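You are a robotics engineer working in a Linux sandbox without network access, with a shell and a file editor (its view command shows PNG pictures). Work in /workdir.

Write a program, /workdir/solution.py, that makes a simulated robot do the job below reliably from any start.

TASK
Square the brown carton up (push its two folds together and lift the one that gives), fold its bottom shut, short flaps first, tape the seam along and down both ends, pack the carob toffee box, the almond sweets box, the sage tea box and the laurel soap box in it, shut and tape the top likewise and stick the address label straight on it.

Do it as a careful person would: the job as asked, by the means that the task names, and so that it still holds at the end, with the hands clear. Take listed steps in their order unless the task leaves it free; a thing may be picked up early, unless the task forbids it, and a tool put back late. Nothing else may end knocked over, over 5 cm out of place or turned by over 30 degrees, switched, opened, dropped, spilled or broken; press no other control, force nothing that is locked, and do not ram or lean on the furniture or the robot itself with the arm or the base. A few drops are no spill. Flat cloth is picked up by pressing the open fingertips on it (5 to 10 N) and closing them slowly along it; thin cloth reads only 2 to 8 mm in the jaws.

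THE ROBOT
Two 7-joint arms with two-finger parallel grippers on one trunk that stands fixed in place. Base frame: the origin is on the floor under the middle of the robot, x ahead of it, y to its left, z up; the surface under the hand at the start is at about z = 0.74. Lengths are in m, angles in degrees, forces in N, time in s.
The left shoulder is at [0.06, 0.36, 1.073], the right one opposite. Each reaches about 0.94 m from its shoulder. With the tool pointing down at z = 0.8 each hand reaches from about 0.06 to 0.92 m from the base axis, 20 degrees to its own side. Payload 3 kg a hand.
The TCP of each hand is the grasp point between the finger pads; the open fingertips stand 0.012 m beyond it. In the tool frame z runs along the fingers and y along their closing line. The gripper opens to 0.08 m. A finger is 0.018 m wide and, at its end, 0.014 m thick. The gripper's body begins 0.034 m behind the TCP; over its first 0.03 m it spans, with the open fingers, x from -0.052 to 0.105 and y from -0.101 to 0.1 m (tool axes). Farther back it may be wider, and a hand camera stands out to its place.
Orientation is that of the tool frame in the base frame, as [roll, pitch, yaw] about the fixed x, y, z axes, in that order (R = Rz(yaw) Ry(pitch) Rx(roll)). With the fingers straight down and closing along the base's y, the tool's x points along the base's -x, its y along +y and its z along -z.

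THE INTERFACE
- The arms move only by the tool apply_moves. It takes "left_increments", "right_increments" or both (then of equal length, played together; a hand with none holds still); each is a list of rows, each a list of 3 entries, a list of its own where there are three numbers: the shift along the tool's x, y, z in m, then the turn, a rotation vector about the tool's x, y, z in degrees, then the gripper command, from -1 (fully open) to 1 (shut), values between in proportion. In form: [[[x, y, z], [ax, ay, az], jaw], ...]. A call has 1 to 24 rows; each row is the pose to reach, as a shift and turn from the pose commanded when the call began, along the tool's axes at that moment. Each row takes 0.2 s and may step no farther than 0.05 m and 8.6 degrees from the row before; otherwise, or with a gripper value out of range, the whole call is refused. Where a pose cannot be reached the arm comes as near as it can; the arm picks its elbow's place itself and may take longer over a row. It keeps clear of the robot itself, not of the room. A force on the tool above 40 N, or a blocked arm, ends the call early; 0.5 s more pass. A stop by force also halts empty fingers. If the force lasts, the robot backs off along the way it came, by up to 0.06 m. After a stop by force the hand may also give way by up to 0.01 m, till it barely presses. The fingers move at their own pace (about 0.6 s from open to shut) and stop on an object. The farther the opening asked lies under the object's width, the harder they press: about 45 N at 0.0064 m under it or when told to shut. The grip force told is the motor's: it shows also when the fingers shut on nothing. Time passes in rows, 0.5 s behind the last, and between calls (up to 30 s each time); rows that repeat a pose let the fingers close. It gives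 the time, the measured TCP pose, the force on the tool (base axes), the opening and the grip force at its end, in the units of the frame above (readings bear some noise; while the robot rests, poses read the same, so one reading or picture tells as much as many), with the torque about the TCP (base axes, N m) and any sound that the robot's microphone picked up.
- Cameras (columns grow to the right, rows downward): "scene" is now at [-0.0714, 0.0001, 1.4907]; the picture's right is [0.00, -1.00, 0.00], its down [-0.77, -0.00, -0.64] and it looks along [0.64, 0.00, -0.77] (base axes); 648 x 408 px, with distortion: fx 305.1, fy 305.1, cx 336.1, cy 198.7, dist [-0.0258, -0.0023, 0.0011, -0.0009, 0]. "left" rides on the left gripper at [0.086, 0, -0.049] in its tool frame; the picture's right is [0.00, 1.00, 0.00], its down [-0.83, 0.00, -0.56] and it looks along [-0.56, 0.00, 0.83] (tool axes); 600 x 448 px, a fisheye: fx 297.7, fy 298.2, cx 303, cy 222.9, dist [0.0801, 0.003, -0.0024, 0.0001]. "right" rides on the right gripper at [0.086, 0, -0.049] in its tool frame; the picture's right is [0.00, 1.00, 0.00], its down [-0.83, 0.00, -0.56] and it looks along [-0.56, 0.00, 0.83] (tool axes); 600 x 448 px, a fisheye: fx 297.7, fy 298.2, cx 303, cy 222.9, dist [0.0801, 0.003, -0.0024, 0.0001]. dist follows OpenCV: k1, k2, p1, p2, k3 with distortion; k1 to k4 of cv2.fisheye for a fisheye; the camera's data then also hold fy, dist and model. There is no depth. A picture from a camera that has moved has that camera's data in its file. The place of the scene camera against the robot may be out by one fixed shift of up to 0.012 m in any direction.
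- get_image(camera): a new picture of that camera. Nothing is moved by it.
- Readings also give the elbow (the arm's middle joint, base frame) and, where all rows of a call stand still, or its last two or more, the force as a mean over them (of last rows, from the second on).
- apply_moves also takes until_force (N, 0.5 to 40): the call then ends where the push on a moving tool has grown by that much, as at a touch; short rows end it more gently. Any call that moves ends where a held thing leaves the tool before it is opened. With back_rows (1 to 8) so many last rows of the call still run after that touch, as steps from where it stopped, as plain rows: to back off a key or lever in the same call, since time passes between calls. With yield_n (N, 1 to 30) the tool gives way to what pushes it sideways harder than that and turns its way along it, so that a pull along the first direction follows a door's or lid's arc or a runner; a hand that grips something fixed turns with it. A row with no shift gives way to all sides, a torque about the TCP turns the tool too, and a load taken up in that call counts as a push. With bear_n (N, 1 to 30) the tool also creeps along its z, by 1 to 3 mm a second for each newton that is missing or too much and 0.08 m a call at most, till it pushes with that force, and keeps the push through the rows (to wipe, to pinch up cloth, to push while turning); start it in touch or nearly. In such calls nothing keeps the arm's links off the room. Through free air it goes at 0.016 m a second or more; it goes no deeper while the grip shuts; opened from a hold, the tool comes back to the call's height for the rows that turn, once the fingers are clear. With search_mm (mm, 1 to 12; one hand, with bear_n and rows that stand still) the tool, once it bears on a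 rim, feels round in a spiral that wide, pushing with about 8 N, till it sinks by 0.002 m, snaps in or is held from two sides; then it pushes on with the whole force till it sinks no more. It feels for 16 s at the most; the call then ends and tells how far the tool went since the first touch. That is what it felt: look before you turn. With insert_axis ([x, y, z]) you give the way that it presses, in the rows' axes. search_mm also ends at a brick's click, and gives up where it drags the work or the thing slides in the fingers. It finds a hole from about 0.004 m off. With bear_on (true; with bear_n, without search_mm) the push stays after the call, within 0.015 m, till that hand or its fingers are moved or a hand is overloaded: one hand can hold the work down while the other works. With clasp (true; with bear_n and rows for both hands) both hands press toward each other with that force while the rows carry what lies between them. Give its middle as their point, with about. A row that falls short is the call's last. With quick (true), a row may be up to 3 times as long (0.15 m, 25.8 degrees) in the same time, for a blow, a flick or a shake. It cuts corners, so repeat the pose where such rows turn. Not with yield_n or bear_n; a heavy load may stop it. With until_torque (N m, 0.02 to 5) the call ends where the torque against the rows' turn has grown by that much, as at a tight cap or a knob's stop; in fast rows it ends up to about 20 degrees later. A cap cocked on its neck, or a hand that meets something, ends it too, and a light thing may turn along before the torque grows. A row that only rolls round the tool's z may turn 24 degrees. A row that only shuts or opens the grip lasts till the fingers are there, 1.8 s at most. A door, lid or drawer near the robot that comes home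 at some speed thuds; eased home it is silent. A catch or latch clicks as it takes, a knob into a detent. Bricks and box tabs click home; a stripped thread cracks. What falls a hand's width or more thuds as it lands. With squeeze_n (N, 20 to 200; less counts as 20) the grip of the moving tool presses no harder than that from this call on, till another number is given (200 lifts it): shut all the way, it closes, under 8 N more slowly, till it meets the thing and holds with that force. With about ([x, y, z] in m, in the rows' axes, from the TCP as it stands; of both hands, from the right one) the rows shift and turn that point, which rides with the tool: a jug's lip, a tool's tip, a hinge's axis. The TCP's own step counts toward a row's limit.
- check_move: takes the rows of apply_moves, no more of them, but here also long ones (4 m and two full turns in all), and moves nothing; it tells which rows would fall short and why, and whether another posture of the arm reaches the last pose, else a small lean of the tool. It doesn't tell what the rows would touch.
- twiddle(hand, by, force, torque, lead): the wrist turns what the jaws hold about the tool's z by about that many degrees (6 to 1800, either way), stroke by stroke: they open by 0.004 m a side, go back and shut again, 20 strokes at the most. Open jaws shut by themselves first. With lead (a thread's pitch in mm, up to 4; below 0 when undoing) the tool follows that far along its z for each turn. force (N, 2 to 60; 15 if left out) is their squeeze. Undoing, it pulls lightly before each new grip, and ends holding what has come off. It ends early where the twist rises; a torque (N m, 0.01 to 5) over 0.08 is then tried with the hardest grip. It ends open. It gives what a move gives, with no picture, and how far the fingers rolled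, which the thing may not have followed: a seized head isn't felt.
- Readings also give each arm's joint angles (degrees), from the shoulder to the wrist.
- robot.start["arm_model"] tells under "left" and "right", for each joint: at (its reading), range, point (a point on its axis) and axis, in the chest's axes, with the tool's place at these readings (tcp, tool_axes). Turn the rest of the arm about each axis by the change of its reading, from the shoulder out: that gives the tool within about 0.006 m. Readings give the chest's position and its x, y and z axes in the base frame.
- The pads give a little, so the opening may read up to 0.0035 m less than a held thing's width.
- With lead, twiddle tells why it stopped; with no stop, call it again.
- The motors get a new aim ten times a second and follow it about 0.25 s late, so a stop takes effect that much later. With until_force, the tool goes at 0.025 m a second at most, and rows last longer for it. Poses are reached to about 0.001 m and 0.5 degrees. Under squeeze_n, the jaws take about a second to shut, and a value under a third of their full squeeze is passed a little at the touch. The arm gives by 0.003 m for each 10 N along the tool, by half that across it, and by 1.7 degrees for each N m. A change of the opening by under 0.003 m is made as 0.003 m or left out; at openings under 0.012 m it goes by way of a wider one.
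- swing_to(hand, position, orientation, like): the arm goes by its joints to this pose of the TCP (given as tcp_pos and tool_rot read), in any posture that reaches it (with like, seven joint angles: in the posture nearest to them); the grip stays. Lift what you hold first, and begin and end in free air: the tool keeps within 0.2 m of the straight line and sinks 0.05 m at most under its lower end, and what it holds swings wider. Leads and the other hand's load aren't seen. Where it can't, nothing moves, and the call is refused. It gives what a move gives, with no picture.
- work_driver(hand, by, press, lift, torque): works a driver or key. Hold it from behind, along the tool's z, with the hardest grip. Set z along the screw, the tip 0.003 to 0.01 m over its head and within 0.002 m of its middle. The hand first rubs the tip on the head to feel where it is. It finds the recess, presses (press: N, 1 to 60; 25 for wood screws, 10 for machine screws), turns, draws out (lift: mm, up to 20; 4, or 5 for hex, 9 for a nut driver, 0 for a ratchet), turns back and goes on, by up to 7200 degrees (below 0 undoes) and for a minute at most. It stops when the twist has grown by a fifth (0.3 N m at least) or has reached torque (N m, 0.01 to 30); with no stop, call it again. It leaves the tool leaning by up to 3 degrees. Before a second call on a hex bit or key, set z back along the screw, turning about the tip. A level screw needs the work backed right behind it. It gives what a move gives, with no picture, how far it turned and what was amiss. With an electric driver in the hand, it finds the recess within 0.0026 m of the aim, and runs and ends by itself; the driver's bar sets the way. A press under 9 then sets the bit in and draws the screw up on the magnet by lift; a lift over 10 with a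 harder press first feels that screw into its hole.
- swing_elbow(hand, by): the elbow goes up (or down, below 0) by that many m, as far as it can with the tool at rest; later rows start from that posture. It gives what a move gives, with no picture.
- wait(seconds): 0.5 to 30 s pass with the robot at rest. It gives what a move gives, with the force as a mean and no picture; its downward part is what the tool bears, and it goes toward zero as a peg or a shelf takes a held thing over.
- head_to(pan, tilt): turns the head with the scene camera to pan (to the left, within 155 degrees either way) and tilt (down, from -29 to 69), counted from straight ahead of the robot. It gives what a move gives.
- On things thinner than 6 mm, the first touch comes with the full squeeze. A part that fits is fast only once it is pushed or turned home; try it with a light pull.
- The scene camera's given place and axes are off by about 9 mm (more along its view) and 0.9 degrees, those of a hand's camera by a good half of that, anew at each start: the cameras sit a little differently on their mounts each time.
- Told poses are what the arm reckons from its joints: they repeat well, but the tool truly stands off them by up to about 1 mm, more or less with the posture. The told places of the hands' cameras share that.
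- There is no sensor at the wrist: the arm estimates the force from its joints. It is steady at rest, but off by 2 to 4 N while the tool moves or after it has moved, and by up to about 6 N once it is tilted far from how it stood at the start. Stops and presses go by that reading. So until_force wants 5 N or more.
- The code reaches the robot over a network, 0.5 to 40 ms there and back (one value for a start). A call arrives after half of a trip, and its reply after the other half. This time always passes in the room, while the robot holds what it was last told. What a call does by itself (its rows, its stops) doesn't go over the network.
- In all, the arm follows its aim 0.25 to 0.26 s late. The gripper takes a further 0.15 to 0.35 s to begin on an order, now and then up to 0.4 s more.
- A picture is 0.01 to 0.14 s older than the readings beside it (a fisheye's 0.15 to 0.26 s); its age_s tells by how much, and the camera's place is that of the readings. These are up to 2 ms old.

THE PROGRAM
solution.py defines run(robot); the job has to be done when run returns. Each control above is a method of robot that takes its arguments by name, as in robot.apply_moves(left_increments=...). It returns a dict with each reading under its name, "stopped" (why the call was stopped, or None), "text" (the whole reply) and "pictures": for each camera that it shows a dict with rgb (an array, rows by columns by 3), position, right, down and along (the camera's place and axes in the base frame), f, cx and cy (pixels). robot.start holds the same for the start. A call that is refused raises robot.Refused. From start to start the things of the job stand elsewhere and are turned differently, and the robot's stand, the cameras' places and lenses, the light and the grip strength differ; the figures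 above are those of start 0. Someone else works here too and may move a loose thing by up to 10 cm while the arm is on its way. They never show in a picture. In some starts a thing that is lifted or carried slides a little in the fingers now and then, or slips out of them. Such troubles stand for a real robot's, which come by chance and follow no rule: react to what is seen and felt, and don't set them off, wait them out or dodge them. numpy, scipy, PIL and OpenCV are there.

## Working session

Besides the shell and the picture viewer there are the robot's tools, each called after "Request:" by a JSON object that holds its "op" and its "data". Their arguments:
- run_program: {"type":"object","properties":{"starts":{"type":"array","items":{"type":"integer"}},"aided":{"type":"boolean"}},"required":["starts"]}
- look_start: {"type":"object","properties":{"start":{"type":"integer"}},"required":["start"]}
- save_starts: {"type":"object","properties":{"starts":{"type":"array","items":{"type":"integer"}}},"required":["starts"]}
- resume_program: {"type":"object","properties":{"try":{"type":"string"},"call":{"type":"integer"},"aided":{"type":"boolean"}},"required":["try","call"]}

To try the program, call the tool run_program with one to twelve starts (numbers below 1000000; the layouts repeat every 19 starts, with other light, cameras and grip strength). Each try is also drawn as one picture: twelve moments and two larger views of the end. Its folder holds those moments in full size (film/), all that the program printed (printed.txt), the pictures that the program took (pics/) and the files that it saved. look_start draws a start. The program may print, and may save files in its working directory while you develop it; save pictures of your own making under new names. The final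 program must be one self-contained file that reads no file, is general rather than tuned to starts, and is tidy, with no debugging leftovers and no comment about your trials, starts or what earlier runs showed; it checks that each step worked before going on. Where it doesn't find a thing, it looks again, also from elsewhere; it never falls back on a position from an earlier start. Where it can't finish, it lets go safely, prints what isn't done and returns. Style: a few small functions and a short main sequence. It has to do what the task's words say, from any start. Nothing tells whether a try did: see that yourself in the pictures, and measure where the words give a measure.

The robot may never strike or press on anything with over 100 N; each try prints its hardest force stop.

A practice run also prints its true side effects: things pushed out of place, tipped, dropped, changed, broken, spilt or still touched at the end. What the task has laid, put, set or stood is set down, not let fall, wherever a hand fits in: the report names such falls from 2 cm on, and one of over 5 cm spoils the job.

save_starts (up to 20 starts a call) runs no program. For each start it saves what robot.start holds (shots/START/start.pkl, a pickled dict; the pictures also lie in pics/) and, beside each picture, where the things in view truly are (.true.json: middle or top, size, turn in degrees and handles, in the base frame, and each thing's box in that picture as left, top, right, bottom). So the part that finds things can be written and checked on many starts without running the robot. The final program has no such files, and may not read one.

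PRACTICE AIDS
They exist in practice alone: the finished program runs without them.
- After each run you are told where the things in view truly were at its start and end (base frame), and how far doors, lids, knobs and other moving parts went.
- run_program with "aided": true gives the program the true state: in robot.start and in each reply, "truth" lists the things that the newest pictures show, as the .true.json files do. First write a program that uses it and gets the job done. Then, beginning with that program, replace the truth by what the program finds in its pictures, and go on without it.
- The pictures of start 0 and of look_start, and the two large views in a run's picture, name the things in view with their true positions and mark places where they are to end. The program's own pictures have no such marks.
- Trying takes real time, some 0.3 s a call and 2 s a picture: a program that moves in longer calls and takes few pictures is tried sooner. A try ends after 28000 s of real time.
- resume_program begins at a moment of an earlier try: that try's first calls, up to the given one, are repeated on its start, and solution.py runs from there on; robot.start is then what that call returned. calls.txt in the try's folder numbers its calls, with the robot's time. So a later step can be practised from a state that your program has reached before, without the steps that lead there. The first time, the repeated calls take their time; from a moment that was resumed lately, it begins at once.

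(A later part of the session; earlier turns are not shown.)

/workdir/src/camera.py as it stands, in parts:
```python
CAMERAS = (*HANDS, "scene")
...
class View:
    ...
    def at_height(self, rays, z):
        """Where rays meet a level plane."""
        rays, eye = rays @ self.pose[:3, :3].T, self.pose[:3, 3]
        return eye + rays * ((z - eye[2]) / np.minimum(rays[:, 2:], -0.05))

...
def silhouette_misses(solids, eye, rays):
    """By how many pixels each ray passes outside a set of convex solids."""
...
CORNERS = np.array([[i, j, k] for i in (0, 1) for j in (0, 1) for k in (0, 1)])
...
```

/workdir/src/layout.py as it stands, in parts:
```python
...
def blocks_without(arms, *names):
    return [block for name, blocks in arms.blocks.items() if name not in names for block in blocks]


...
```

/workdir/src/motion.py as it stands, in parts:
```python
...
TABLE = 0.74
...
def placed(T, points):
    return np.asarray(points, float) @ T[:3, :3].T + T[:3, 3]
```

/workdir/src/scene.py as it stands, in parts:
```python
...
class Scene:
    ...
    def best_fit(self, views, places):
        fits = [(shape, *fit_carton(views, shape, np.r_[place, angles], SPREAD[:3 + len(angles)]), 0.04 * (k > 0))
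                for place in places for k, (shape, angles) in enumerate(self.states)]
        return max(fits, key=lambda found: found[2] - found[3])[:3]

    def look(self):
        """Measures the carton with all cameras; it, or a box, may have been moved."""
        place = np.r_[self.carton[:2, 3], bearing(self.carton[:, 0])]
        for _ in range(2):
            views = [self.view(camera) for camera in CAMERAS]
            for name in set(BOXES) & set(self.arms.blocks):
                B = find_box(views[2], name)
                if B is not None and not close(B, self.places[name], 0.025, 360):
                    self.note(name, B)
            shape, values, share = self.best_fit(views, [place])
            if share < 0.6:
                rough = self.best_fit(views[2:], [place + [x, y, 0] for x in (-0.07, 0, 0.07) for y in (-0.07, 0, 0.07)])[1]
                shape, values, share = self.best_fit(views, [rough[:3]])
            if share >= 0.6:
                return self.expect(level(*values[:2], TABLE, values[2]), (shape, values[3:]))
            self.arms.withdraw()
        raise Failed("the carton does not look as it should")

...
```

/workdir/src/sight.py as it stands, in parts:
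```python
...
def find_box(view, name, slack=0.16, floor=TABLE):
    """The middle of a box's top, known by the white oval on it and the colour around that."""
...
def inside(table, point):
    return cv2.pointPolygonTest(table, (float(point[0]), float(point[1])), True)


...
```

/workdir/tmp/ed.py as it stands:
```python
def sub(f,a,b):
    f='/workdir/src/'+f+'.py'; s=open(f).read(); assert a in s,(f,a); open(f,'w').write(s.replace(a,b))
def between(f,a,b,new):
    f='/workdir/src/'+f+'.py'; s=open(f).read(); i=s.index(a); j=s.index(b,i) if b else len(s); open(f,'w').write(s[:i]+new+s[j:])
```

```bash
cd /workdir && cat > tmp/e.py <<'EOF'
exec(open('tmp/ed.py').read())
sub('scene','''    def look(self):
''','''    def carton_view(self, camera):
        """A view without the bits of outline that belong to other things or to the table's edge."""
        view = self.view(camera)
        others = np.array([placed(place, (2 * CORNERS - 1) * half) for place, half in blocks_without(self.arms, "carton")])
        on_table = np.array([inside(self.table, point) > 0.02 for point in view.at_height(view.card, TABLE)], bool)
        view.card = view.card[on_table & (silhouette_misses(others, view.pose, view.card) > 4)]
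        return view

    def look(self):
''')
sub('scene','views = [self.view(camera) for camera in CAMERAS]\n','views = [self.carton_view(camera) for camera in CAMERAS if (camera, self.held) != ("right", "tape gun")]\n')
sub('scene','find_box(views[2], name)','find_box(views[-1], name)')
sub('scene','self.best_fit(views[2:], ','self.best_fit(views[-1:], ')
EOF
python3 tmp/e.py && cat tmp/lay.py && cat src/strokes.py
```

```text
exec(open('tmp/lib.py').read())
import time
L=pickle.load(open('tmp/lay.pkl','rb'))
def home():
    a=dry()
    for h in HANDS:
        q,m=a.links[h].toward(a.joints(h)[None],pose([.48,-SIDE[h]*.46,1.16],aim(-Z,-X)),20); a.reading[h+'_joint angles']=list(q[0]); p,R=a.links[h].forward(q)[:2]; a.aimed[h]=pose(p[0],R[0])
    return a
def f(T): return '(%.2f,%.2f,%d)'%(*T[:2,3],round(bearing(T[:,0])))
_fw=first_workable
def first_workable(options,worth,works,what):
    n=[0]
    def w(o): n[0]+=1; return works(o)
    try: return _fw(options,worth,w,what)
    finally: print('[%d]'%n[0],end='')
if __name__=='__main__':
  lean=float(sys.argv[1]); cz,oz=closing_zone(),opening_zone()
  for n in map(int,sys.argv[2:]):
    l=L[n]; a=home(); th=l['things']; a.blocks={k:blocks_of(k,T) for k,T in th.items()}; t0=time.time(); print(n,end=' ')
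    try:
        W,ln=choose_bench(a,l['table'],th,lean); print('W',f(W),'lean',ln,int(1000*room_for(cz,W,fixtures(a))),int(1000*room_for(taping_zone(ln),W,fixtures(a))),end=' ')
        O=choose_opening(a,l['table'],l['flat'],W); print('O',f(O),int(1000*room_for(oz,O,fixtures(a))),'from',f(l['flat']),end=' ')
        pickle.dump((W,O),open(f'tmp/WO{n}.pkl','wb'))
    except Failed as e: print(e,end=' ')
    print('%.0fs'%(time.time()-t0),flush=True)


FAST, BRISK, EASY, SLOW, CREEP = 0.04, 0.025, 0.015, 0.008, 0.004


def way(hand, pace, *poses, jaw=None):
    """Steps of one hand; the pace is in m a row."""
    return [{hand: T, "pace": pace, "jaws": {} if jaw is None else {hand: jaw}} for T in poses]


def both(stroke, *given):
    """Steps of a stroke that the two hands make together."""
    return joined(*(stroke(hand, *given) for hand in HANDS))


def joined(one, other):
    return [{**a, **b, "jaws": {**a["jaws"], **b["jaws"]}} for a, b in zip(one, other)]


def leaning(C, point, out, tilt, edge=0):
    """Fingertips at a point of a frame, the wrist leaning toward the camera's side."""
    R = aim(-Z * np.cos(np.radians(tilt)) - out * np.sin(np.radians(tilt)), out)
    return C @ tool_at(point, R, (edge, 0, TIP))


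def hovering(T, high):
    return shifted(T, high * Z)


def grasping(hand, T, jaw):
    return way(hand, FAST, hovering(T, 0.09), jaw=jaw) + way(hand, EASY, hovering(T, 0.05)) + way(hand, 0.007, T) + way(hand, 0.007, T, jaw=0)


def box_grips(B):
    return [B @ pose(0.001 * Z, aim(-Z, sign * X)) for sign in (1, -1)]


def nudging(hand, B, shift, yaw):
    """Fingertips press on a box and slide it."""
    held = tool_at(B[:3, 3] - 0.002 * Z, aim(-Z, turn(Z, yaw)[:, 0]))
    return (way(hand, FAST, hovering(held, 0.09), jaw=0.012) + way(hand, EASY, hovering(held, 0.02)) + way(hand, CREEP, held)
            + way(hand, SLOW, shifted(held, shift)) + way(hand, EASY, shifted(held, shift + 0.09 * Z)))


def lifting(hand, T, height):
    return way(hand, 0.01, hovering(T, 0.04)) + way(hand, BRISK, hovering(T, height - T[2, 3]))


def lowering(hand, T, height):
    return way(hand, BRISK, hovering(T, height - T[2, 3]), hovering(T, 0.04)) + way(hand, CREEP, T)


def releasing(hand, T, jaw, height):
    return way(hand, EASY, T, jaw=jaw) + way(hand, 0.012, hovering(T, 0.05)) + way(hand, BRISK, hovering(T, height - T[2, 3]))


def dragging(hand, F, G, askew=0):
    """Fingertips press on the flat carton and take it from one pose to another."""
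    middle = placed(F, 0.075 * X)
    across = level(*middle, askew - 90 - bearing((np.linalg.inv(F) @ G)[:, 0]) / 2)
    held = leaning(across, [SIDE[hand] * 0.08, 0, 0.007], SIDE[hand] * X, 5)
    track = [T @ np.linalg.inv(F) @ held for T in leg(F, G, 4)]
    return (way(hand, FAST, hovering(held, 0.14), jaw=0.03) + way(hand, BRISK, hovering(held, 0.04)) + way(hand, CREEP, held)
            + way(hand, 0.012, *track) + way(hand, EASY, hovering(track[-1], 0.03)) + way(hand, FAST, hovering(track[-1], 0.14)))


def backing(F, tilt, back=0.0, height=0.0):
    """The left fingers stand behind the fold that stays on the table."""
    return leaning(F, [-0.102 - back, 0, height + 0.0023 + 0.018 * np.sin(np.radians(tilt))], -X, tilt, -FINGER)


def free_fold(angle, push, height):
    return np.array([0.102 + 0.15 * np.cos(np.radians(angle)) - push, 0, height + 0.15 * np.sin(np.radians(angle))])


def opening(F):
    """The hands push the two folds together, and the right one takes its fold up."""
    def step(pace, angle, push, tilt, back=0.0, height=0.0):
        right = leaning(F, free_fold(angle, push, height - 0.003), -X, np.interp(angle, [10, 40], [7, 0]), FINGER)
        return joined(way("left", pace, backing(F, tilt, back, height), jaw=0.04), way("right", pace, right, jaw=0.04))
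    rise = [(2, 0, 5), (2, 0.016, 5), (5, 0.021, 5), (8, 0.021, 5), (12, 0.018, 5), (17, 0.013, 5), (25, 0.009, 5), (35, 0.006, 8),
            (50, 0.004, 20), (65, 0.002, 23), (78, 0.002, 23), (60, -0.008, 23), (45, -0.02, 23)]
    return (step(FAST, 2, -0.015, 5, 0.015, 0.12) + step(BRISK, 2, -0.015, 5, 0.015, 0.04) + step(SLOW, 2, -0.015, 5, 0.015)
            + sum((step(0.006, *given) for given in rise), []) + way("right", BRISK, leaning(F, free_fold(45, -0.04, 0.1), -X, 0)))


def straddling(F, angle, push, press, tilt=15, width=0.04):
    """The right fingers astride the free fold: the outer one pushes it, the inner one holds it down."""
    t, k = np.radians([angle, tilt])
    edge = 0.002 * np.sin(t) if angle < 90 else 0.004 / np.tan(t / 2) - 0.002
    across = width / np.cos(k) if angle < 90 - tilt else width * np.sin(t + k) / np.sin(t)
    R = aim([-np.sin(k), 0, -np.cos(k)], -Y)
    return F @ tool_at(free_fold(angle, push + across - edge, 0.008 - press), R, (0, width / 2, TIP))


def overbending(F, angle):
    """Bends the carton's creases well past square, so that it rests about square."""
    first = straddling(F, angle, -0.015, -0.002)
    arc = [(angle, 0.002, 0, 0), (65, 0.004, 0, 0), (78, 0.004, 0.002, 0), (85, 0.004, 0.005, 0.004), (92, 0.003, 0.006, 0.016), (98, 0.002, 0.006, 0.04)]
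    arc = arc[:1] + [given for given in arc[1:] if given[0] > angle]
    last = straddling(F, 79, 0, 0.001)
    return (joined(way("left", FAST, backing(F, 23, 0.01, 0.1), jaw=0.04), way("right", FAST, hovering(first, 0.08), jaw=0.04))
            + joined(way("left", SLOW, backing(F, 23, 0.01), *(backing(F, 23, given[3]) for given in arc)),
                     way("right", SLOW, first, *(straddling(F, *given[:3]) for given in arc)))
            + way("left", FAST, backing(F, 0, 0.11, 0.2)) + way("right", SLOW, *(straddling(F, a, 0, 0.004) for a in (110, 122, 132)))
            + way("right", 0.007, *(straddling(F, a, 0, 0.003) for a in (120, 105, 90)), last, last @ pose(-0.02 * Z)) + way("right", FAST, last @ pose(-0.12 * Z)))


def rolling_over(hand, A, B, half, lean, tilt=35):
    """The hands clasp two walls and roll the carton a quarter turn about the line between them, which goes from one pose to another."""
    def clasp(F, lean, spare, lift):
        T = leaning(np.eye(4), [SIDE[hand] * (half + spare), 0, 0], SIDE[hand] * X, tilt, -FINGER)
        return shifted(F, lift * Z) @ turned(T, np.zeros(3), X, lean)
    top = max(A[2, 3], B[2, 3]) + 0.045
    arc = [clasp(F, lean - 15 * k, -0.003, top - F[2, 3]) for k, F in enumerate([A] + leg(A, B, 6))]
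    end = lean - 90
    return (way(hand, FAST, clasp(A, 0.7 * lean, 0.055, 0.17), clasp(A, lean, 0.045, 0.03), jaw=0.042) + way(hand, 0.01, clasp(A, lean, 0.025, 0))
            + way(hand, CREEP, clasp(A, lean, -0.003, 0)) + way(hand, EASY, *arc, clasp(B, end, -0.003, 0.015))
            + way(hand, CREEP, clasp(B, end, -0.003, 0)) + way(hand, 0.006, clasp(B, end, 0.02, 0.003)) + way(hand, FAST, clasp(B, 0.7 * end, 0.055, 0.17)))


def tipping(hand, A, edge, lever, lean):
    """The knobs on the backs of the hands clasp the long walls at a pose, turn the carton in the air and roll it down over its lowest edge."""
    def clasp(F, lean, spare=-0.002, lift=0):
        R = turn(Y, lean) @ turn(X, -15 * g) @ aim(-Z, g * Y)
        return hovering(F, lift) @ tool_at([0, g * (0.079 + spare), 0], R, (-0.052, 0, -0.045))

    g, top = SIDE[hand], TABLE + np.linalg.norm(lever) + 0.012
    arc = [edge @ pose(turn(Y, -a) @ lever) for a in (70, 80, 90)]
    flight = [at_level(F, top) for F in [A] + leg(A, arc[0], 5)]
    poses = [clasp(F, lean - a) for F, a in zip(flight + arc, (0, 14, 28, 42, 56, 70, 70, 60, 48))]
    return (way(hand, FAST, clasp(at_level(A, 1.05), lean / 2, 0.04), clasp(A, lean, 0.03, 0.03), jaw=0.012) + way(hand, 0.01, clasp(A, lean, 0.02))
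            + way(hand, CREEP, clasp(A, lean)) + way(hand, 0.012, *poses[:6]) + way(hand, 0.006, *poses[6:], clasp(arc[2], lean - 48, 0.02, 0.005))
            + way(hand, FAST, clasp(at_level(arc[2], 1.05), lean - 48, 0.04)))


def on_long_flap(hand, C, angle, inside, radius=0.056):
    """Fingertips on the inner or outer face of the hand's long flap, which stands at an angle from upright."""
    g, a, face = SIDE[hand], np.radians(angle), -0.002 if inside else 0.002
    point = [0, g * (WIDE - radius * np.sin(a) + face * np.cos(a)), radius * np.cos(a) + face * np.sin(a)]
    tilt = np.interp(angle, [-40, 40, 70], [10, 25, 40]) if hand == "right" else 10
    return leaning(C, point, g * Y, tilt, FINGER if inside or angle > 90 - tilt else -FINGER)


def splaying(hand, C):
    """Bends the long flaps outward, out of the way."""
    arc = [on_long_flap(hand, C, a, True) for a in (18, 0, -25, -50, -75, -100)]
    return way(hand, FAST, hovering(arc[0], 0.07), jaw=0.012) + way(hand, EASY, *arc, hovering(arc[-1], 0.13))


def creasing(hand, C, jaw=0.07):
    """One finger starts a short flap off; the other stands against the flap's side edge, so that the tube cannot fold up."""
    g = SIDE[hand]
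    R = turn(Z, 13) @ aim(-Z, g * X)
    tips = [(-0.02, 0.01, 0.12), (-0.02, 0.01, 0.051), (-0.004, 0.01, 0.051), (0, 0, 0.051), (0.01, 0, 0.051), (0.03, 0, 0.044), (0.045, 0, 0.026),
            (0.05, 0, 0.016), (0.04, 0.004, 0.05), (0.02, 0.006, 0.12)]
    poses = [C @ tool_at([g * (LONG - u), g * (0.004 + spare), h], R, (-FINGER, jaw / 2, TIP)) for u, spare, h in tips]
    return way(hand, FAST, poses[0], jaw=jaw) + way(hand, 0.012, *poses[1:])


def short_folding(hand, C, dip):
    g = SIDE[hand]
    tips = [(-0.02, 0.12, -8), (-0.02, 0.051, -8), (0.01, 0.051, 0), (0.03, 0.044, 2), (0.044, 0.026, 4), (0.052, 0.002, 5),
            (0.052, -dip, 5), (0.048, 0.1, 3)]
    poses = [leaning(C, [g * (LONG - u), 0, h], g * X, tilt, -FINGER) for u, h, tilt in tips]
    return way(hand, FAST, poses[0], jaw=0.03) + way(hand, EASY, *poses[1:6]) + way(hand, 0.005, poses[6]) + way(hand, EASY, poses[7])


def long_folding(C, last=96):
    """The right hand brings its long flap over the short ones that the left holds down; then the left folds its own."""
    def sweep(hand):
        edge = [(WIDE + FLAP * np.sin(a), FLAP * np.cos(a) - 0.019) for a in np.radians([75, 60, 45, 30, 15])]
        rise = [leaning(C, [0, SIDE[hand] * n, h], SIDE[hand] * Y, 10, -FINGER) for n, h in edge]
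        fold = [on_long_flap(hand, C, a, False, r) for a, r in ((10, 0.056), (40, 0.055), (70, 0.048), (last, 0.042))]
        return [hovering(rise[0], 0.11)] + rise + fold + [shifted(fold[-1], 0.11 * Z + 0.05 * SIDE[hand] * C[:3, 1])]
    right, left = sweep("right"), sweep("left")
    hold = [leaning(C, [0, n, h], -Y, 0) for n, h in ((-0.045, 0.12), (-0.045, 0.05), (-0.045, -0.004), (-0.057, 0.05))]
    return (way("right", FAST, right[0], jaw=0.012) + way("left", FAST, hold[0], jaw=0.08) + way("left", EASY, *hold[1:3]) + way("right", EASY, *right[1:9])
            + way("left", EASY, hold[3], left[0]) + way("right", EASY, right[9]) + way("left", EASY, *left[1:10], jaw=0.012)
            + joined(way("left", EASY, left[10]), way("right", EASY, right[10])))


ROLLER = np.array([0.142, -0.049, 0])
GRIP = pose([-0.035, -0.017, 0.004], aim(turn(Y, 9) @ -Z, -X))


def taking_gun(G):
    """The right hand looks at the tape gun from above its roll, then takes it by the handle."""
    return way("right", FAST, G @ pose([0.06, 0, 0.17]) @ GRIP, jaw=0.06) + grasping("right", G @ GRIP, 0.06) + lifting("right", G @ GRIP, 0.97)


def gunning(C, grip, pace, *places):
    """Steps with the gun's roller at places (along the seam, above it, forward lean of the handle)."""
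    spins = [turn(Y, lean) @ np.column_stack([-Z, -X, Y]) for _, _, lean in places]
    return way("right", pace, *(C @ pose([s, 0, h] - R @ ROLLER, R) @ grip for (s, h, _), R in zip(places, spins)))


def taping(C, lean, grip=GRIP):
    """The stages of laying a strip up one end, along the seam and down the other end, while the left hand holds the carton."""
    def left(pace, s, *places):
        return way("left", pace, *(leaning(C, [s, n, h], turn(Z, 30) @ -X, 18, FINGER) for n, h in places), jaw=0.07)

    roll = partial(gunning, C, grip)
    return dict(
        near=left(EASY, 0.065, (0, 0.12), (0, 0.02)) + left(0.005, 0.065, (0, -0.006)) + roll(EASY, (-0.145, 0.1, lean / 3), (-0.145, -0.01, lean), (-0.14, -0.052, lean)),
        before=roll(CREEP, (-0.13, -0.052, lean)),
        up=roll(0.003, (-0.11, -0.026, lean)),
        rim=roll(0.006, (-0.11, -0.008, lean)),
        onto=roll(0.006, (-0.11, 0.019, lean), (-0.103, 0.022, lean / 2), (-0.092, 0.021, 0)),
        start=roll(0.006, (-0.07, 0.0105, 0)),
        along=left(BRISK, 0.065, (0, 0.02), (-0.2, 0.05)) + roll(0.01, (0.085, 0.0105, 10)),
        over=left(FAST, -0.065, (-0.2, 0.06), (-0.05, 0.05)) + left(EASY, -0.065, (0, 0.03), (0, 0.01)) + left(CREEP, -0.065, (0, -0.005))
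        + roll(0.006, (0.1, 0.01, 30), (0.112, 0.015, 48), (0.122, 0.003, 56), (0.123, -0.012, 56)) + roll(CREEP, (0.121, -0.012, 56)),
        down=roll(0.003, (0.11, -0.04, 56)),
        cut=roll(CREEP, (0.11, -0.056, 56), (0.111, -0.056, 47), (0.113, -0.056, 40)),
        away=roll(EASY, (0.14, -0.052, 38), (0.15, 0.1, 20)) + left(EASY, -0.065, (0, 0.12)))


def gun_balls(grip=GRIP):
    middles = [(-0.135, -0.017), (-0.09, -0.017), (0.01, 0.009), (0.064, 0.009), (0.037, 0.036), (0.037, -0.018), (0.095, -0.02), (0.128, -0.036)]
    balls = np.array([[x, y, 0, 0.031 if x > 0 else 0.022] for x, y in middles])
    balls[:, :3] = placed(np.linalg.inv(grip), balls[:, :3])
    return np.vstack([HAND_BALLS, balls])


def pinching(hand, C, height=0.053):
    return leaning(C, [SIDE[hand] * LONG, SIDE[hand] * 0.05, height], SIDE[hand] * Y, 10)


def carrying(hand, C, goal):
    """The hands pinch the short flaps, which keeps the tube square, and slide it to a goal."""
    track = [pinching(hand, F) for F in leg(C, goal, int(np.ceil(max(1, gap(C, goal)[1] / 6))))]
    return (way(hand, FAST, pinching(hand, C, 0.13), jaw=0.04) + way(hand, EASY, pinching(hand, C)) + way(hand, EASY, pinching(hand, C), jaw=0)
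            + way(hand, 0.011, *track) + way(hand, EASY, track[-1], jaw=0.03) + way(hand, FAST, pinching(hand, goal, 0.13)))


LABEL_GRIPS = [level(0, 0, 0, roll) for roll in (0, 180)]


def slanted(F, grip, *places):
    """Poses of a hand that points down at half a right angle along a frame's x, its jaws one above the other."""
    return [F @ pose([s, 0, h], aim(X - Z, Y)) @ grip for s, h in places]


def peeling(L, grip):
    """The left hand takes the label by the end that juts out from the feeder and draws it off."""
    poses = slanted(L, grip, (-0.11, 0.1), (-0.08, 0.03), (-0.049, 0.0145), (-0.085, 0.06), (-0.105, 0.15))
    return (way("left", FAST, poses[0], jaw=0.05) + way("left", EASY, poses[1]) + way("left", 0.006, poses[2])
            + way("left", CREEP, *poses[2:4], jaw=0) + way("left", SLOW, poses[4]))


def sticking(F, grip):
    """The left hand trails the label onto a frame; the right presses its far end down, then the rest of it."""
    def tips(s, h):
        return leaning(F, [s, 0, h], turn(Z, 35) @ X, 15, FINGER)

    def dab(s):
        return way("right", EASY, tips(s, 0.02), jaw=0.03) + way("right", CREEP, tips(s, -0.0025)) + way("right", EASY, tips(s, 0.02))

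    poses = slanted(F, grip, (-0.016, 0.125), (-0.016, 0.098), (-0.034, 0.069), (-0.046, 0.045), (-0.049, 0.03), (-0.078, 0.027), (-0.088, 0.06))
    return (way("left", EASY, poses[0]) + way("right", FAST, tips(0.1, 0.13), jaw=0.08) + way("left", SLOW, *poses[1:5]) + dab(0.04)[:2]
            + way("left", CREEP, *poses[4:6], jaw=0.014) + way("left", BRISK, poses[6], shifted(poses[6], 0.17 * Y + 0.12 * Z))
            + dab(0.04)[2:] + dab(0) + dab(-0.04) + way("right", BRISK, tips(0.04, 0.13), jaw=0.08))


def label_spots(C):
    return [at_level(C, TOP_RIM) @ pose([0, n, 0.002]) for n in (0.036, -0.036)]
```

```bash
cd /workdir && cat src/devrun.py src/dev.py mk.sh; tail -n +21 tmp/lib.py
```

```text
# ---------------- dev run ----------------
import base64, traceback
def _mm(v): return '[' + ' '.join('%.0f' % (1000 * x) for x in v) + ']'
def _f(T): return '(%.3f,%.3f,%.0f)' % (*T[:2, 3], bearing(T[:, 0]))
def _wrap(cls, name, after):
    old = getattr(cls, name) if isinstance(cls, type) else cls[name]
    def new(*a, **k):
        t0 = time.process_time(); out = old(*a, **k); after(out, time.process_time() - t0, *a, **k); return out
    setattr(cls, name, new) if isinstance(cls, type) else cls.__setitem__(name, new)
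SPY = None; LAST = {}
def _note(out, dt, s, name, T):
    t = SPY.fresh.get({'label': 'address label', 'tape gun': 'red tape gun'}.get(name, name)); e = ''
    if t and name != 'leaflet': e = 'err%s %.1f' % (_mm(T[:2, 3] - t['centre'][:2]), (bearing(T[:, 0]) - t['yaw'] - 90 * (name == 'label') + 90) % 180 - 90)
    print('  note', name[:6], _f(T), e)
def _true_carton(s):
    t = SPY.truth.get('brown carton')
    if not t: return ''
    c = np.array(t['centre']); loc = (c - s.carton[:3, 3]) @ s.carton[:3, :3]
    if s.shape is not lying: loc[1] -= np.sign(loc[1]) * .077
    return 'err%s yaw%.1f tilt%s' % (_mm(loc[:2]), (t['yaw'] - bearing(s.carton[:, 0]) + 90) % 180 - 90, t['tilt']) + ' ' + ' '.join(''.join(w[0] for w in n.split()[:2]) + '%.0f' % v['now'] for n, v in sorted(SPY.truth.items()) if 'now' in v and (abs(v['now']) > 2.5) and n not in ('back wall', 'right wall'))
def _look(out, dt, s, *o): print('  look', [n for n, v in SHAPES.items() if v is s.shape][0], _f(s.carton), np.round(s.angles).astype(int), 'sh%.2f' % LAST['share'], _true_carton(s), '%.0fs' % dt)
def _fit(out, dt, *a): LAST['share'] = out[1]; LAST.setdefault('all', []).append(round(float(out[1]), 2))
def _ready(out, dt, s, *c, **k): print('  ready', out, '/', len(c), LAST.get('plans', [])[-len(c):][out], '%.0fs' % dt); LAST['plans'] = []
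def _plan(out, dt, s, *a, **k): LAST.setdefault('plans', []).append('%.2f %s' % (out[0], ''.join(h[0] + str(min(int(kind), 2)) for h, kind, q in out[1])))
def _enter(out, dt, s, hand, T, kind, q):
    if kind > 1 or not out:
        last = [o for n, name, o in SPY.log if name == 'swing_to']
        print('  enter', hand, out, 'dq', (last[-1][hand + '_joint angles'] - q).round().astype(int) if out else '', q.round().astype(int))
_wrap(Arms, 'poised', lambda out, *a: out or print('  NOT POISED', LAST.get('plans', [])[-1:]))
_wrap(Scene, 'note', _note); _wrap(Scene, 'look', _look); _wrap(globals(), 'fit_carton', _fit); _wrap(Arms, 'ready', _ready); _wrap(Arms, 'plan', _plan); _wrap(Arms, 'enter', _enter)
_wrap(Arms, 'withdraw', lambda *a: print('  WITHDRAW', LAST.get('plans', [])[-8:], LAST.get('all', [])[-3:]))
_wrap(globals(), 'choose_bench', lambda out, dt, *a: print('  bench', _f(out[0]), 'lean %.0f of %.0f' % (out[1], a[-1]), '%.0fs' % dt))
for _n in ('choose_opening',): _wrap(globals(), _n, lambda out, dt, *a, n=_n: print(' ', n, _f(out), '%.0fs' % dt))
_wrap(globals(), 'choose_route', lambda out, dt, *a: print('  route', *map(_f, out), '%.0fs' % dt))
_wrap(globals(), 'camera_mounts', lambda out, dt, *a: print('  mounts', *[_mm(T[:3, 3]) + str(Rotation.from_matrix(T[:3, :3]).as_rotvec(degrees=True).round(1)) for T in out.values()]))
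def _grip(out, dt, view, T):
    t = SPY.fresh.get('red tape gun'); f = lambda c, h: '%s ry%.0f' % (_mm(c), np.degrees(np.arctan2((c - h)[2], (h - c)[0])))
    print('  grip', None if out is None else f(*placed(np.linalg.inv(out), [[0, 0, 0], [-.093, -.017, 0]])), 'true', t and f(*placed(np.linalg.inv(T), [t['centre'], t['handles'][0]])))
_wrap(globals(), 'find_grip', _grip)
_wrap(Strip, 'push', lambda out, dt, s, n: print('  push %.1f' % out, _mm(placed(np.linalg.inv(s.C), s.roller())), 'C', _mm(s.C[:3, 3])))
_wrap(globals(), 'let_go', lambda *a: print('  LET GO done'))
_init = Failed.__init__
def _failed(s, *a):
    _init(s, *a); print('  FAILED', str(a[0])[:150], *['%s:%d' % (f.name, f.lineno) for f in traceback.extract_stack()[:-1] if f.name not in ('new', 'check') and f.filename.endswith('solution.py')][-5:], LAST.get('plans', [])[-4:], LAST.get('all', [])[-4:]); TROUBLES.append(str(a[0])[:60])
Failed.__init__ = _failed; TROUBLES = []
SHAPES = {'lying': lying, 'bottom': BOTTOM_UP, 'top': TOP_UP, 'end': on_end}
def _state(scene, k):
    a = scene.arms
    d = {n: v for n, v in scene.__dict__.items() if n not in ('arms', 'shape', 'states')}
    return dict(k=k, scene=d, shape=[n for n, v in SHAPES.items() if v is scene.shape], blocks=a.blocks, opening=a.opening, aimed=a.aimed, first={n: SPY.first[n] for n in ('arm_model', 'chest position', 'chest axes')})
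def run(robot):
    global SPY
    SPY = spy = Spy(robot); first = 0; state = pickle.loads(base64.b64decode(RESUME)) if RESUME else None
    if state: spy.first = state['first']
    spy.start = spy.first; arms = Arms(spy); scene = Scene(arms); result = 'DONE'
    if state:
        scene.__dict__.update(state['scene']); scene.shape = SHAPES[state['shape'][0]]; arms.blocks, arms.opening, first = state['blocks'], state['opening'], state['k']; scene.states = [(scene.shape, scene.angles)]; scene.hold(scene.held, scene.holder, scene.grip)
    try:
        for k, step in list(enumerate(STEPS))[first:STOP]:
            print('STEP', k, step.__name__, 'call', spy.n, 't', arms.reading['t']); pickle.dump(dict(_state(scene, k), call=spy.n), open('state%02d.pkl' % k, 'wb'))
            result = 'in ' + step.__name__; insist(step, scene); result = 'DONE'
        if STOP: pickle.dump(dict(_state(scene, STOP), call=spy.n), open('state%02d.pkl' % STOP, 'wb'))
        arms.withdraw()
    except Exception as e:
        print(*['%s:%d' % (f.name, f.lineno) for f in traceback.extract_tb(e.__traceback__) if f.name != 'new']); print(LAST.get('plans', [])[-8:], LAST.get('all', [])[-5:]); result += ' ' + repr(e)
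        for c in CAMERAS: spy.get_image(camera=c)
    spy.save(); print('END', spy.n, result); builtins.print(result[:100], TROUBLES)

# ---------------- dev helpers ----------------
import pickle, time
np.set_printoptions(precision=4, suppress=True, linewidth=200)
import builtins
LOG = open('log.txt', 'w')
def print(*a, **k):
    builtins.print(*a, **k, file=LOG); LOG.flush()
class Spy:
    def __init__(s, robot):
        s.r = robot; s.start = robot.start; s.Refused = robot.Refused; s.n = 0; s.truth = {}; s.log = []; s.verbose = True
        s.take(robot.start)
        s.first = robot.start if 'arm_model' in robot.start else MODEL
    def take(s, o):
        s.fresh = {t['name'].replace('brown carton ', ''): t for t in o.get('truth', [])}
        s.truth.update(s.fresh)
    def __getattr__(s, name):
        def call(**k):
            try: o = getattr(s.r, name)(**k)
            except s.Refused as e: print('  REFUSED', str(e)[:330]); raise
            s.n += 1; s.take(o)
            s.log.append((s.n, name, {a: b for a, b in o.items() if a not in ('pictures', 'text')}))
            if s.verbose and 't' in o:
                hs = [h for h in HANDS if h + '_increments' in k or k.get('hand') == h] or HANDS
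                f = lambda v, d=3: '[' + ' '.join(f'{x:.{d}f}' for x in v) + ']'
                extra = [l for l in o['text'].split('\n') if not l.startswith(('t:', 'left_', 'right_', 'chest', 'head', 'left joints', 'right joints', 'stops so far'))]
                extra = [l[:130] for l in extra]
                print(f"#{s.n} {o['t']:.0f}s {name[:5]}", *[f"{h[0].upper()}{f(o[h+'_tcp_pos'])} F{f(o[h+'_force'],1)} w{o[h+'_gripper_width']*1000:.0f}" + (f" q{f(o[h+'_joint angles'],0)}" if s.verbose > 1 else '') for h in hs], s.angles(), *extra)
            elif s.verbose and name == 'get_image':
                print(f"#{s.n} pic {k['camera']}", s.angles())
            return o
        return call
    def angles(s):
        return ' '.join(''.join(w[0] for w in n.split()[:2]) + f"{t['now']:.1f}" for n, t in sorted(s.fresh.items()) if 'now' in t)
    def show(s, *names):
        for n, t in s.fresh.items():
            if any(m in n for m in names): print('   ', {a: b for a, b in t.items() if a != 'box'})
    def save(s):
        pickle.dump(s.log, open('log.pkl', 'wb'))

def run(robot):
    spy = Spy(robot)
    try:
        main(spy)
    except Exception:
        import traceback; print(traceback.format_exc()); builtins.print(traceback.format_exc()[-600:])
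    spy.save()
    print('END', spy.n)

CAM = np.array([[0, 1, 0], [-.8266, 0, -.5628], [-.5628, 0, .8266]]).T
def eye_pose(cam, target, right):
    cam = np.array(cam, float); al = unit(np.array(target) - cam)
    r = unit(np.array(right, float) - al * np.dot(right, al)); R = np.array([r, np.cross(al, r), al]).T @ CAM.T
    u, _, vt = np.linalg.svd(R); R = u @ vt
    return pose(cam - R @ np.array([.086, 0, -.049]), R)

MODEL={'arm_model': {'left': {'at': [6.88, 0.76, 2.13, 116.18, -0.03, 63.05, 9.04], 'range': [[-164.0, 164.0], [-99.0, 99.0], [-164.0, 164.0], [6.0, 174.0], [-164.0, 164.0], [-33.0, 179.0], [-209.0, 119.0]], 'point': [[0.06, 0.36, 0.0], [0.06, 0.36, 0.0], [0.0642, 0.3595, 0.316], [0.1456, 0.3466, 0.3149], [0.5207, 0.287, 0.2144], [0.5207, 0.287, 0.2144], [0.6076, 0.2732, 0.1075]], 'axis': [[0.0, 0.0, -1.0], [0.1198, 0.9928, 0.0], [-0.0132, 0.0016, -0.9999], [0.1567, 0.9876, -0.0005], [-0.8804, 0.1399, 0.4531], [0.157, 0.9876, 0.0], [-0.0002, 0.0001, 1.0]], 'slides': [False, False, False, False, False, False, False], 'tcp': [0.6076, 0.2732, 0.0075], 'tool_axes': [[-1.0, -0.0002, -0.0002], [-0.0002, 1.0, -0.0001], [0.0002, -0.0001, -1.0]]}, 'right': {'at': [10.23, -3.97, 4.94, 135.65, 0.46, 48.3, 14.88], 'range': [[-164.0, 164.0], [-99.0, 99.0], [-164.0, 164.0], [6.0, 174.0], [-164.0, 164.0], [-33.0, 179.0], [-209.0, 119.0]], 'point': [[0.06, -0.36, 0.0], [0.06, -0.36, 0.0], [0.0385, -0.3639, 0.3152], [0.1179, -0.3423, 0.3209], [0.4479, -0.2542, 0.1271], [0.4479, -0.2542, 0.1271], [0.533, -0.2316, 0.0201]], 'axis': [[0.0, 0.0, 1.0], [-0.1775, 0.9841, 0.0], [-0.0682, -0.0123, 0.9976], [-0.2614, 0.9652, -0.006], [0.7218, 0.1913, -0.6652], [-0.2563, 0.9666, 0.0], [0.0001, 0.0, -1.0]], 'slides': [False, False, False, False, False, False, False], 'tcp': [0.533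, -0.2316, -0.0799], 'tool_axes': [[-1.0, 0.0005, -0.0001], [0.0005, 1.0, 0.0], [0.0001, 0.0, -1.0]]}}, 'chest position': [-0.0001, 0.0001, 1.073], 'chest axes': [[1.0, 0.0004, 0.0], [-0.0004, 1.0, 0.0], [0.0, 0.0, 1.0]]}
#!/bin/bash
# mk.sh [stop step] [state.pkl] -> dev solution.py
cd /workdir; cat src/{motion,reach,arms,strokes,camera,sight,layout,scene,job,dev,devrun}.py > solution.py
python3 - "$@" >> solution.py <<'PY'
import sys,base64,pickle
a=sys.argv[1:]; print('STOP =',(int(a[0]) or None) if a else None)
print('RESUME =',repr(base64.b64encode(open(a[1],'rb').read()).decode()) if len(a)>1 else None)
if len(a)>1: print('call',pickle.load(open(a[1],'rb'))['call'],file=sys.stderr)
PY
[ -n "$EXTRA" ] && cat $EXTRA >> solution.py
python3 -m py_compile solution.py && python3 -m pyflakes solution.py 2>/dev/null | head
exec(open('/workdir/src/strokes.py').read())

S0=pickle.load(open('/workdir/shots/2/start.pkl','rb'))
class Dry:
    def __init__(s): s.start=S0
    def wait(s,**k): return dict(S0)
def dry(ql=None,qr=None):
    a=Arms(Dry())
    for h,q in (('left',ql),('right',qr)):
        if q is not None:
            a.reading[h+'_joint angles']=list(q); p,R=a.links[h].forward(np.array(q,float)[None])[:2]; a.aimed[h]=pose(p[0],R[0])
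    return a
def leaflet(x,y,yaw=0): return (pose([x,y,.74],turn(Z,yaw))@pose([.068,0,.133],turn(Y,27)),np.array([.003,.21,.15]))
def from_run(run,n):
    log=pickle.load(open(glob.glob('/workdir/runs/%03d_*'%run)[0]+'/log.pkl','rb')); o=[l for l in log if l[0]<=n and 't' in l[2]][-1][2]
    return dry(o['left_joint angles'],o['right_joint angles'])
def trace(a,h,steps,q=None):
    L=a.links[h]; q=(a.joints(h) if q is None else np.array(q,float))[None]
    p,R=L.forward(q)[:2]; last=pose(p[0],R[0])
    for st in steps:
        if h in st:
            t,m=L.follow(q,[last,st[h]],[]); q=t[:,-1]; last=st[h]; print(h,last[:3,3].round(3),q[0].round(),m.round(2))
exec(open('/workdir/src/sight.py').read()); exec(open('/workdir/src/layout.py').read())
def truth(n):
    T={}
    for c in ('scene','left','right'):
        t=json.load(open(f'/workdir/shots/{n}/pics/000_{c}.true.json')); t=t if isinstance(t,list) else t.get('things',t); T.update({x['name']:x for x in t})
    return T
def err(P,t,off=0,mod=360):
    if P is None: return 'NONE'
    if t is None: return '?%.2f,%.2f,%d'%(*P[:2,3],bearing(P[:,0]))
    return '%d,%d,%d'%(*np.round((P[:2,3]-t['centre'][:2])*1000),round((bearing(P[:,0])-t['yaw']-off+mod/2)%mod-mod/2))
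def parts(L,q,path,blocks=()):
    out=[]; k=0
    for k,(A,B) in enumerate(zip(path,path[1:])):
        d,an=gap(A,B); c=int(np.ceil(max(d/.03,an/6)))
        for i in range(c):
            b=q; q,miss=L.toward(q,blend(A,B,(i+1)/c),3); bl=L.balls(q); arm,hand=bl[:,:13],bl[:,13:]
            out.append((k+1,np.column_stack([(np.minimum(q-L.limits[0],L.limits[1]-q)-1)/15,1-miss/.002,clearance(arm,ROOM+list(blocks))/.04,clearance(hand,list(blocks))/.02,apart(arm[:,:5],hand)/.03,2-np.abs(q-b).max(1)/18]),q))
    return out
NM=['j1','j2','j3','j4','j5','j6','j7','miss','room','hand','self','jump']
def why(L,path,blocks=(),count=400):
    q=L.postures(path[0],count)
    if not len(q): return -9,'none'
    o=parts(L,q,path,blocks); M=np.array([x[1] for x in o]); best=M.min((0,2)).argmax(); m=M[:,best]; t,c=np.unravel_index(m.argmin(),m.shape)
    return max(m.min(),-9),'%s@%d'%(NM[c],o[t][0])
def duo(a,steps,blocks=(),count=300):
    """best joint mark ignoring the approach, with the reason"""
    res={}
    for h,L in a.links.items():
        path=[[s[h] for s in steps if h in s][0]]
        for s in steps: path.append(s.get(h,path[-1]))
        q=L.postures(path[0],count)
        if not len(q): return -9,h[0]+':none'
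        tr,m=L.follow(q,path,list(blocks)); k=np.argsort(-m)[:20]
        if m.max()<0: w=why(L,path,blocks,count); return w[0],h[0]+':'+w[1]
        res[h]=(L.balls(tr[k]),m[k],tr[k],path)
    l,r=res['left'],res['right']; D=apart(l[0][:,None],r[0][None]); B=(D.min(-1)+.01)/.04
    M=np.minimum(np.minimum.outer(l[1],r[1]),B); i,j=np.unravel_index(M.argmax(),M.shape)
    if B[i,j]<=M[i,j]:
        t=D[i,j].argmin(); d=np.linalg.norm(l[0][i,t,:,None,:3]-r[0][j,t,None,:,:3],axis=-1)-l[0][i,t,:,None,3]-r[0][j,t,None,:,3]
        return M[i,j],'b@%d:%d-%d'%(t,*np.unravel_index(d.argmin(),d.shape))
    h,k=('left',i) if l[1][i]<r[1][j] else ('right',j)
    o=parts(a.links[h],res[h][2][k,:1],res[h][3],blocks); Mm=np.array([x[1][0] for x in o]); t,c=np.unravel_index(Mm.argmin(),Mm.shape)
    return M[i,j],'%s:%s@%d'%(h[0],NM[c],o[t][0])
def restore(run,k,call=None):
    st=pickle.load(open(f'/workdir/runs/{run}/state{k:02d}.pkl','rb')); log=pickle.load(open(f'/workdir/runs/{run}/log.pkl','rb'))
    o=[l for l in log if l[0]<=(call or st['call']) and 't' in l[2]][-1][2]
    class D:
        start=st['first']
        def wait(s,**k): return dict(o)
    a=Arms(D()); a.blocks=st['blocks']; return a,st['scene']
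def blame(a,steps,touched=('carton',)):
    for name,bl in a.blocks.items():
        if name not in touched:
            c=float(clearance(swept(steps),bl))
            if c<.03: print('  near',name,round(c,3))
    print('  duo',duo(a,steps,blocks_without(a,*touched)))
```

```bash
cd /workdir && export OMP_NUM_THREADS=1; (python3 tmp/lay.py -22 0 1 2 3 4 5 6 7 8 9 > tmp/l1.txt &  python3 tmp/lay.py -22 10 11 12 13 14 15 16 17 18 > tmp/l2.txt; wait); cat tmp/l1.txt tmp/l2.txt
```

```text
0 [1]W (0.48,-0.24,-161) lean -22.0 30 43 [1]O (0.48,-0.26,-85) 18 from (0.56,-0.23,-113) 29s
1 [2]W (0.48,-0.24,-161) lean -22.0 39 24 [1]O (0.48,-0.22,-85) 20 from (0.61,-0.24,-81) 45s
2 [1]W (0.40,-0.18,-138) lean -11.0 65 27 [3]O (0.38,-0.16,-78) 14 from (0.41,-0.17,-90) 38s
3 [4]W (0.40,-0.18,-126) lean 0.0 64 28 [1]O (0.38,-0.16,-78) 14 from (0.41,-0.17,-90) 39s
4 [1]W (0.38,-0.20,-121) lean -22.0 33 26 [1]O (0.38,-0.11,-78) 15 from (0.41,-0.12,-90) 28s
5 [1]W (0.36,-0.16,-115) lean -22.0 95 30 [1]O (0.42,-0.13,-78) 24 from (0.36,-0.21,-68) 29s
6 [12]W (0.50,-0.26,-154) lean -22.0 66 21 [1]O (0.52,-0.25,-85) 26 from (0.59,-0.21,-79) 92s
7 [1]W (0.46,-0.18,-155) lean -22.0 59 32 [1]O (0.46,-0.17,-85) 19 from (0.59,-0.20,177) 29s
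8 [1]W (0.40,-0.20,-126) lean -11.0 72 24 [1]O (0.42,-0.14,-85) 20 from (0.48,-0.14,-119) 29s
9 [1]W (0.40,-0.12,-126) lean -11.0 27 28 [1]O (0.42,-0.02,-85) 17 from (0.39,-0.11,-72) 30s
10 [1]W (0.46,-0.20,-149) lean -22.0 32 36 [1]O (0.46,-0.13,-78) 17 from (0.42,-0.18,-20) 27s
11 [3]W (0.44,-0.20,-149) lean -11.0 31 20 [1]O (0.40,-0.13,-78) 19 from (0.36,-0.21,-4) 29s
12 [1]W (0.46,-0.24,-143) lean -22.0 73 32 [1]O (0.50,-0.22,-85) 29 from (0.59,-0.19,-70) 27s
13 [1]W (0.44,-0.20,-143) lean -22.0 56 29 [1]O (0.46,-0.17,-85) 20 from (0.45,-0.18,-68) 29s
14 [40]there is no room to shut the carton 84s
15 [6]W (0.44,-0.28,-149) lean -11.0 29 22 [1]O (0.40,-0.25,-85) 19 from (0.39,-0.27,-105) 37s
16 [1]W (0.40,-0.20,-138) lean -11.0 33 29 [1]O (0.46,-0.11,-85) 24 from (0.42,-0.18,21) 29s
17 [11]W (0.42,-0.30,-144) lean -11.0 43 29 [1]O (0.38,-0.28,-78) 18 from (0.45,-0.28,-10) 43s
18 [1]W (0.46,-0.20,-143) lean -22.0 74 30 [1]O (0.46,-0.19,-85) 28 from (0.53,-0.26,-42) 29s
```

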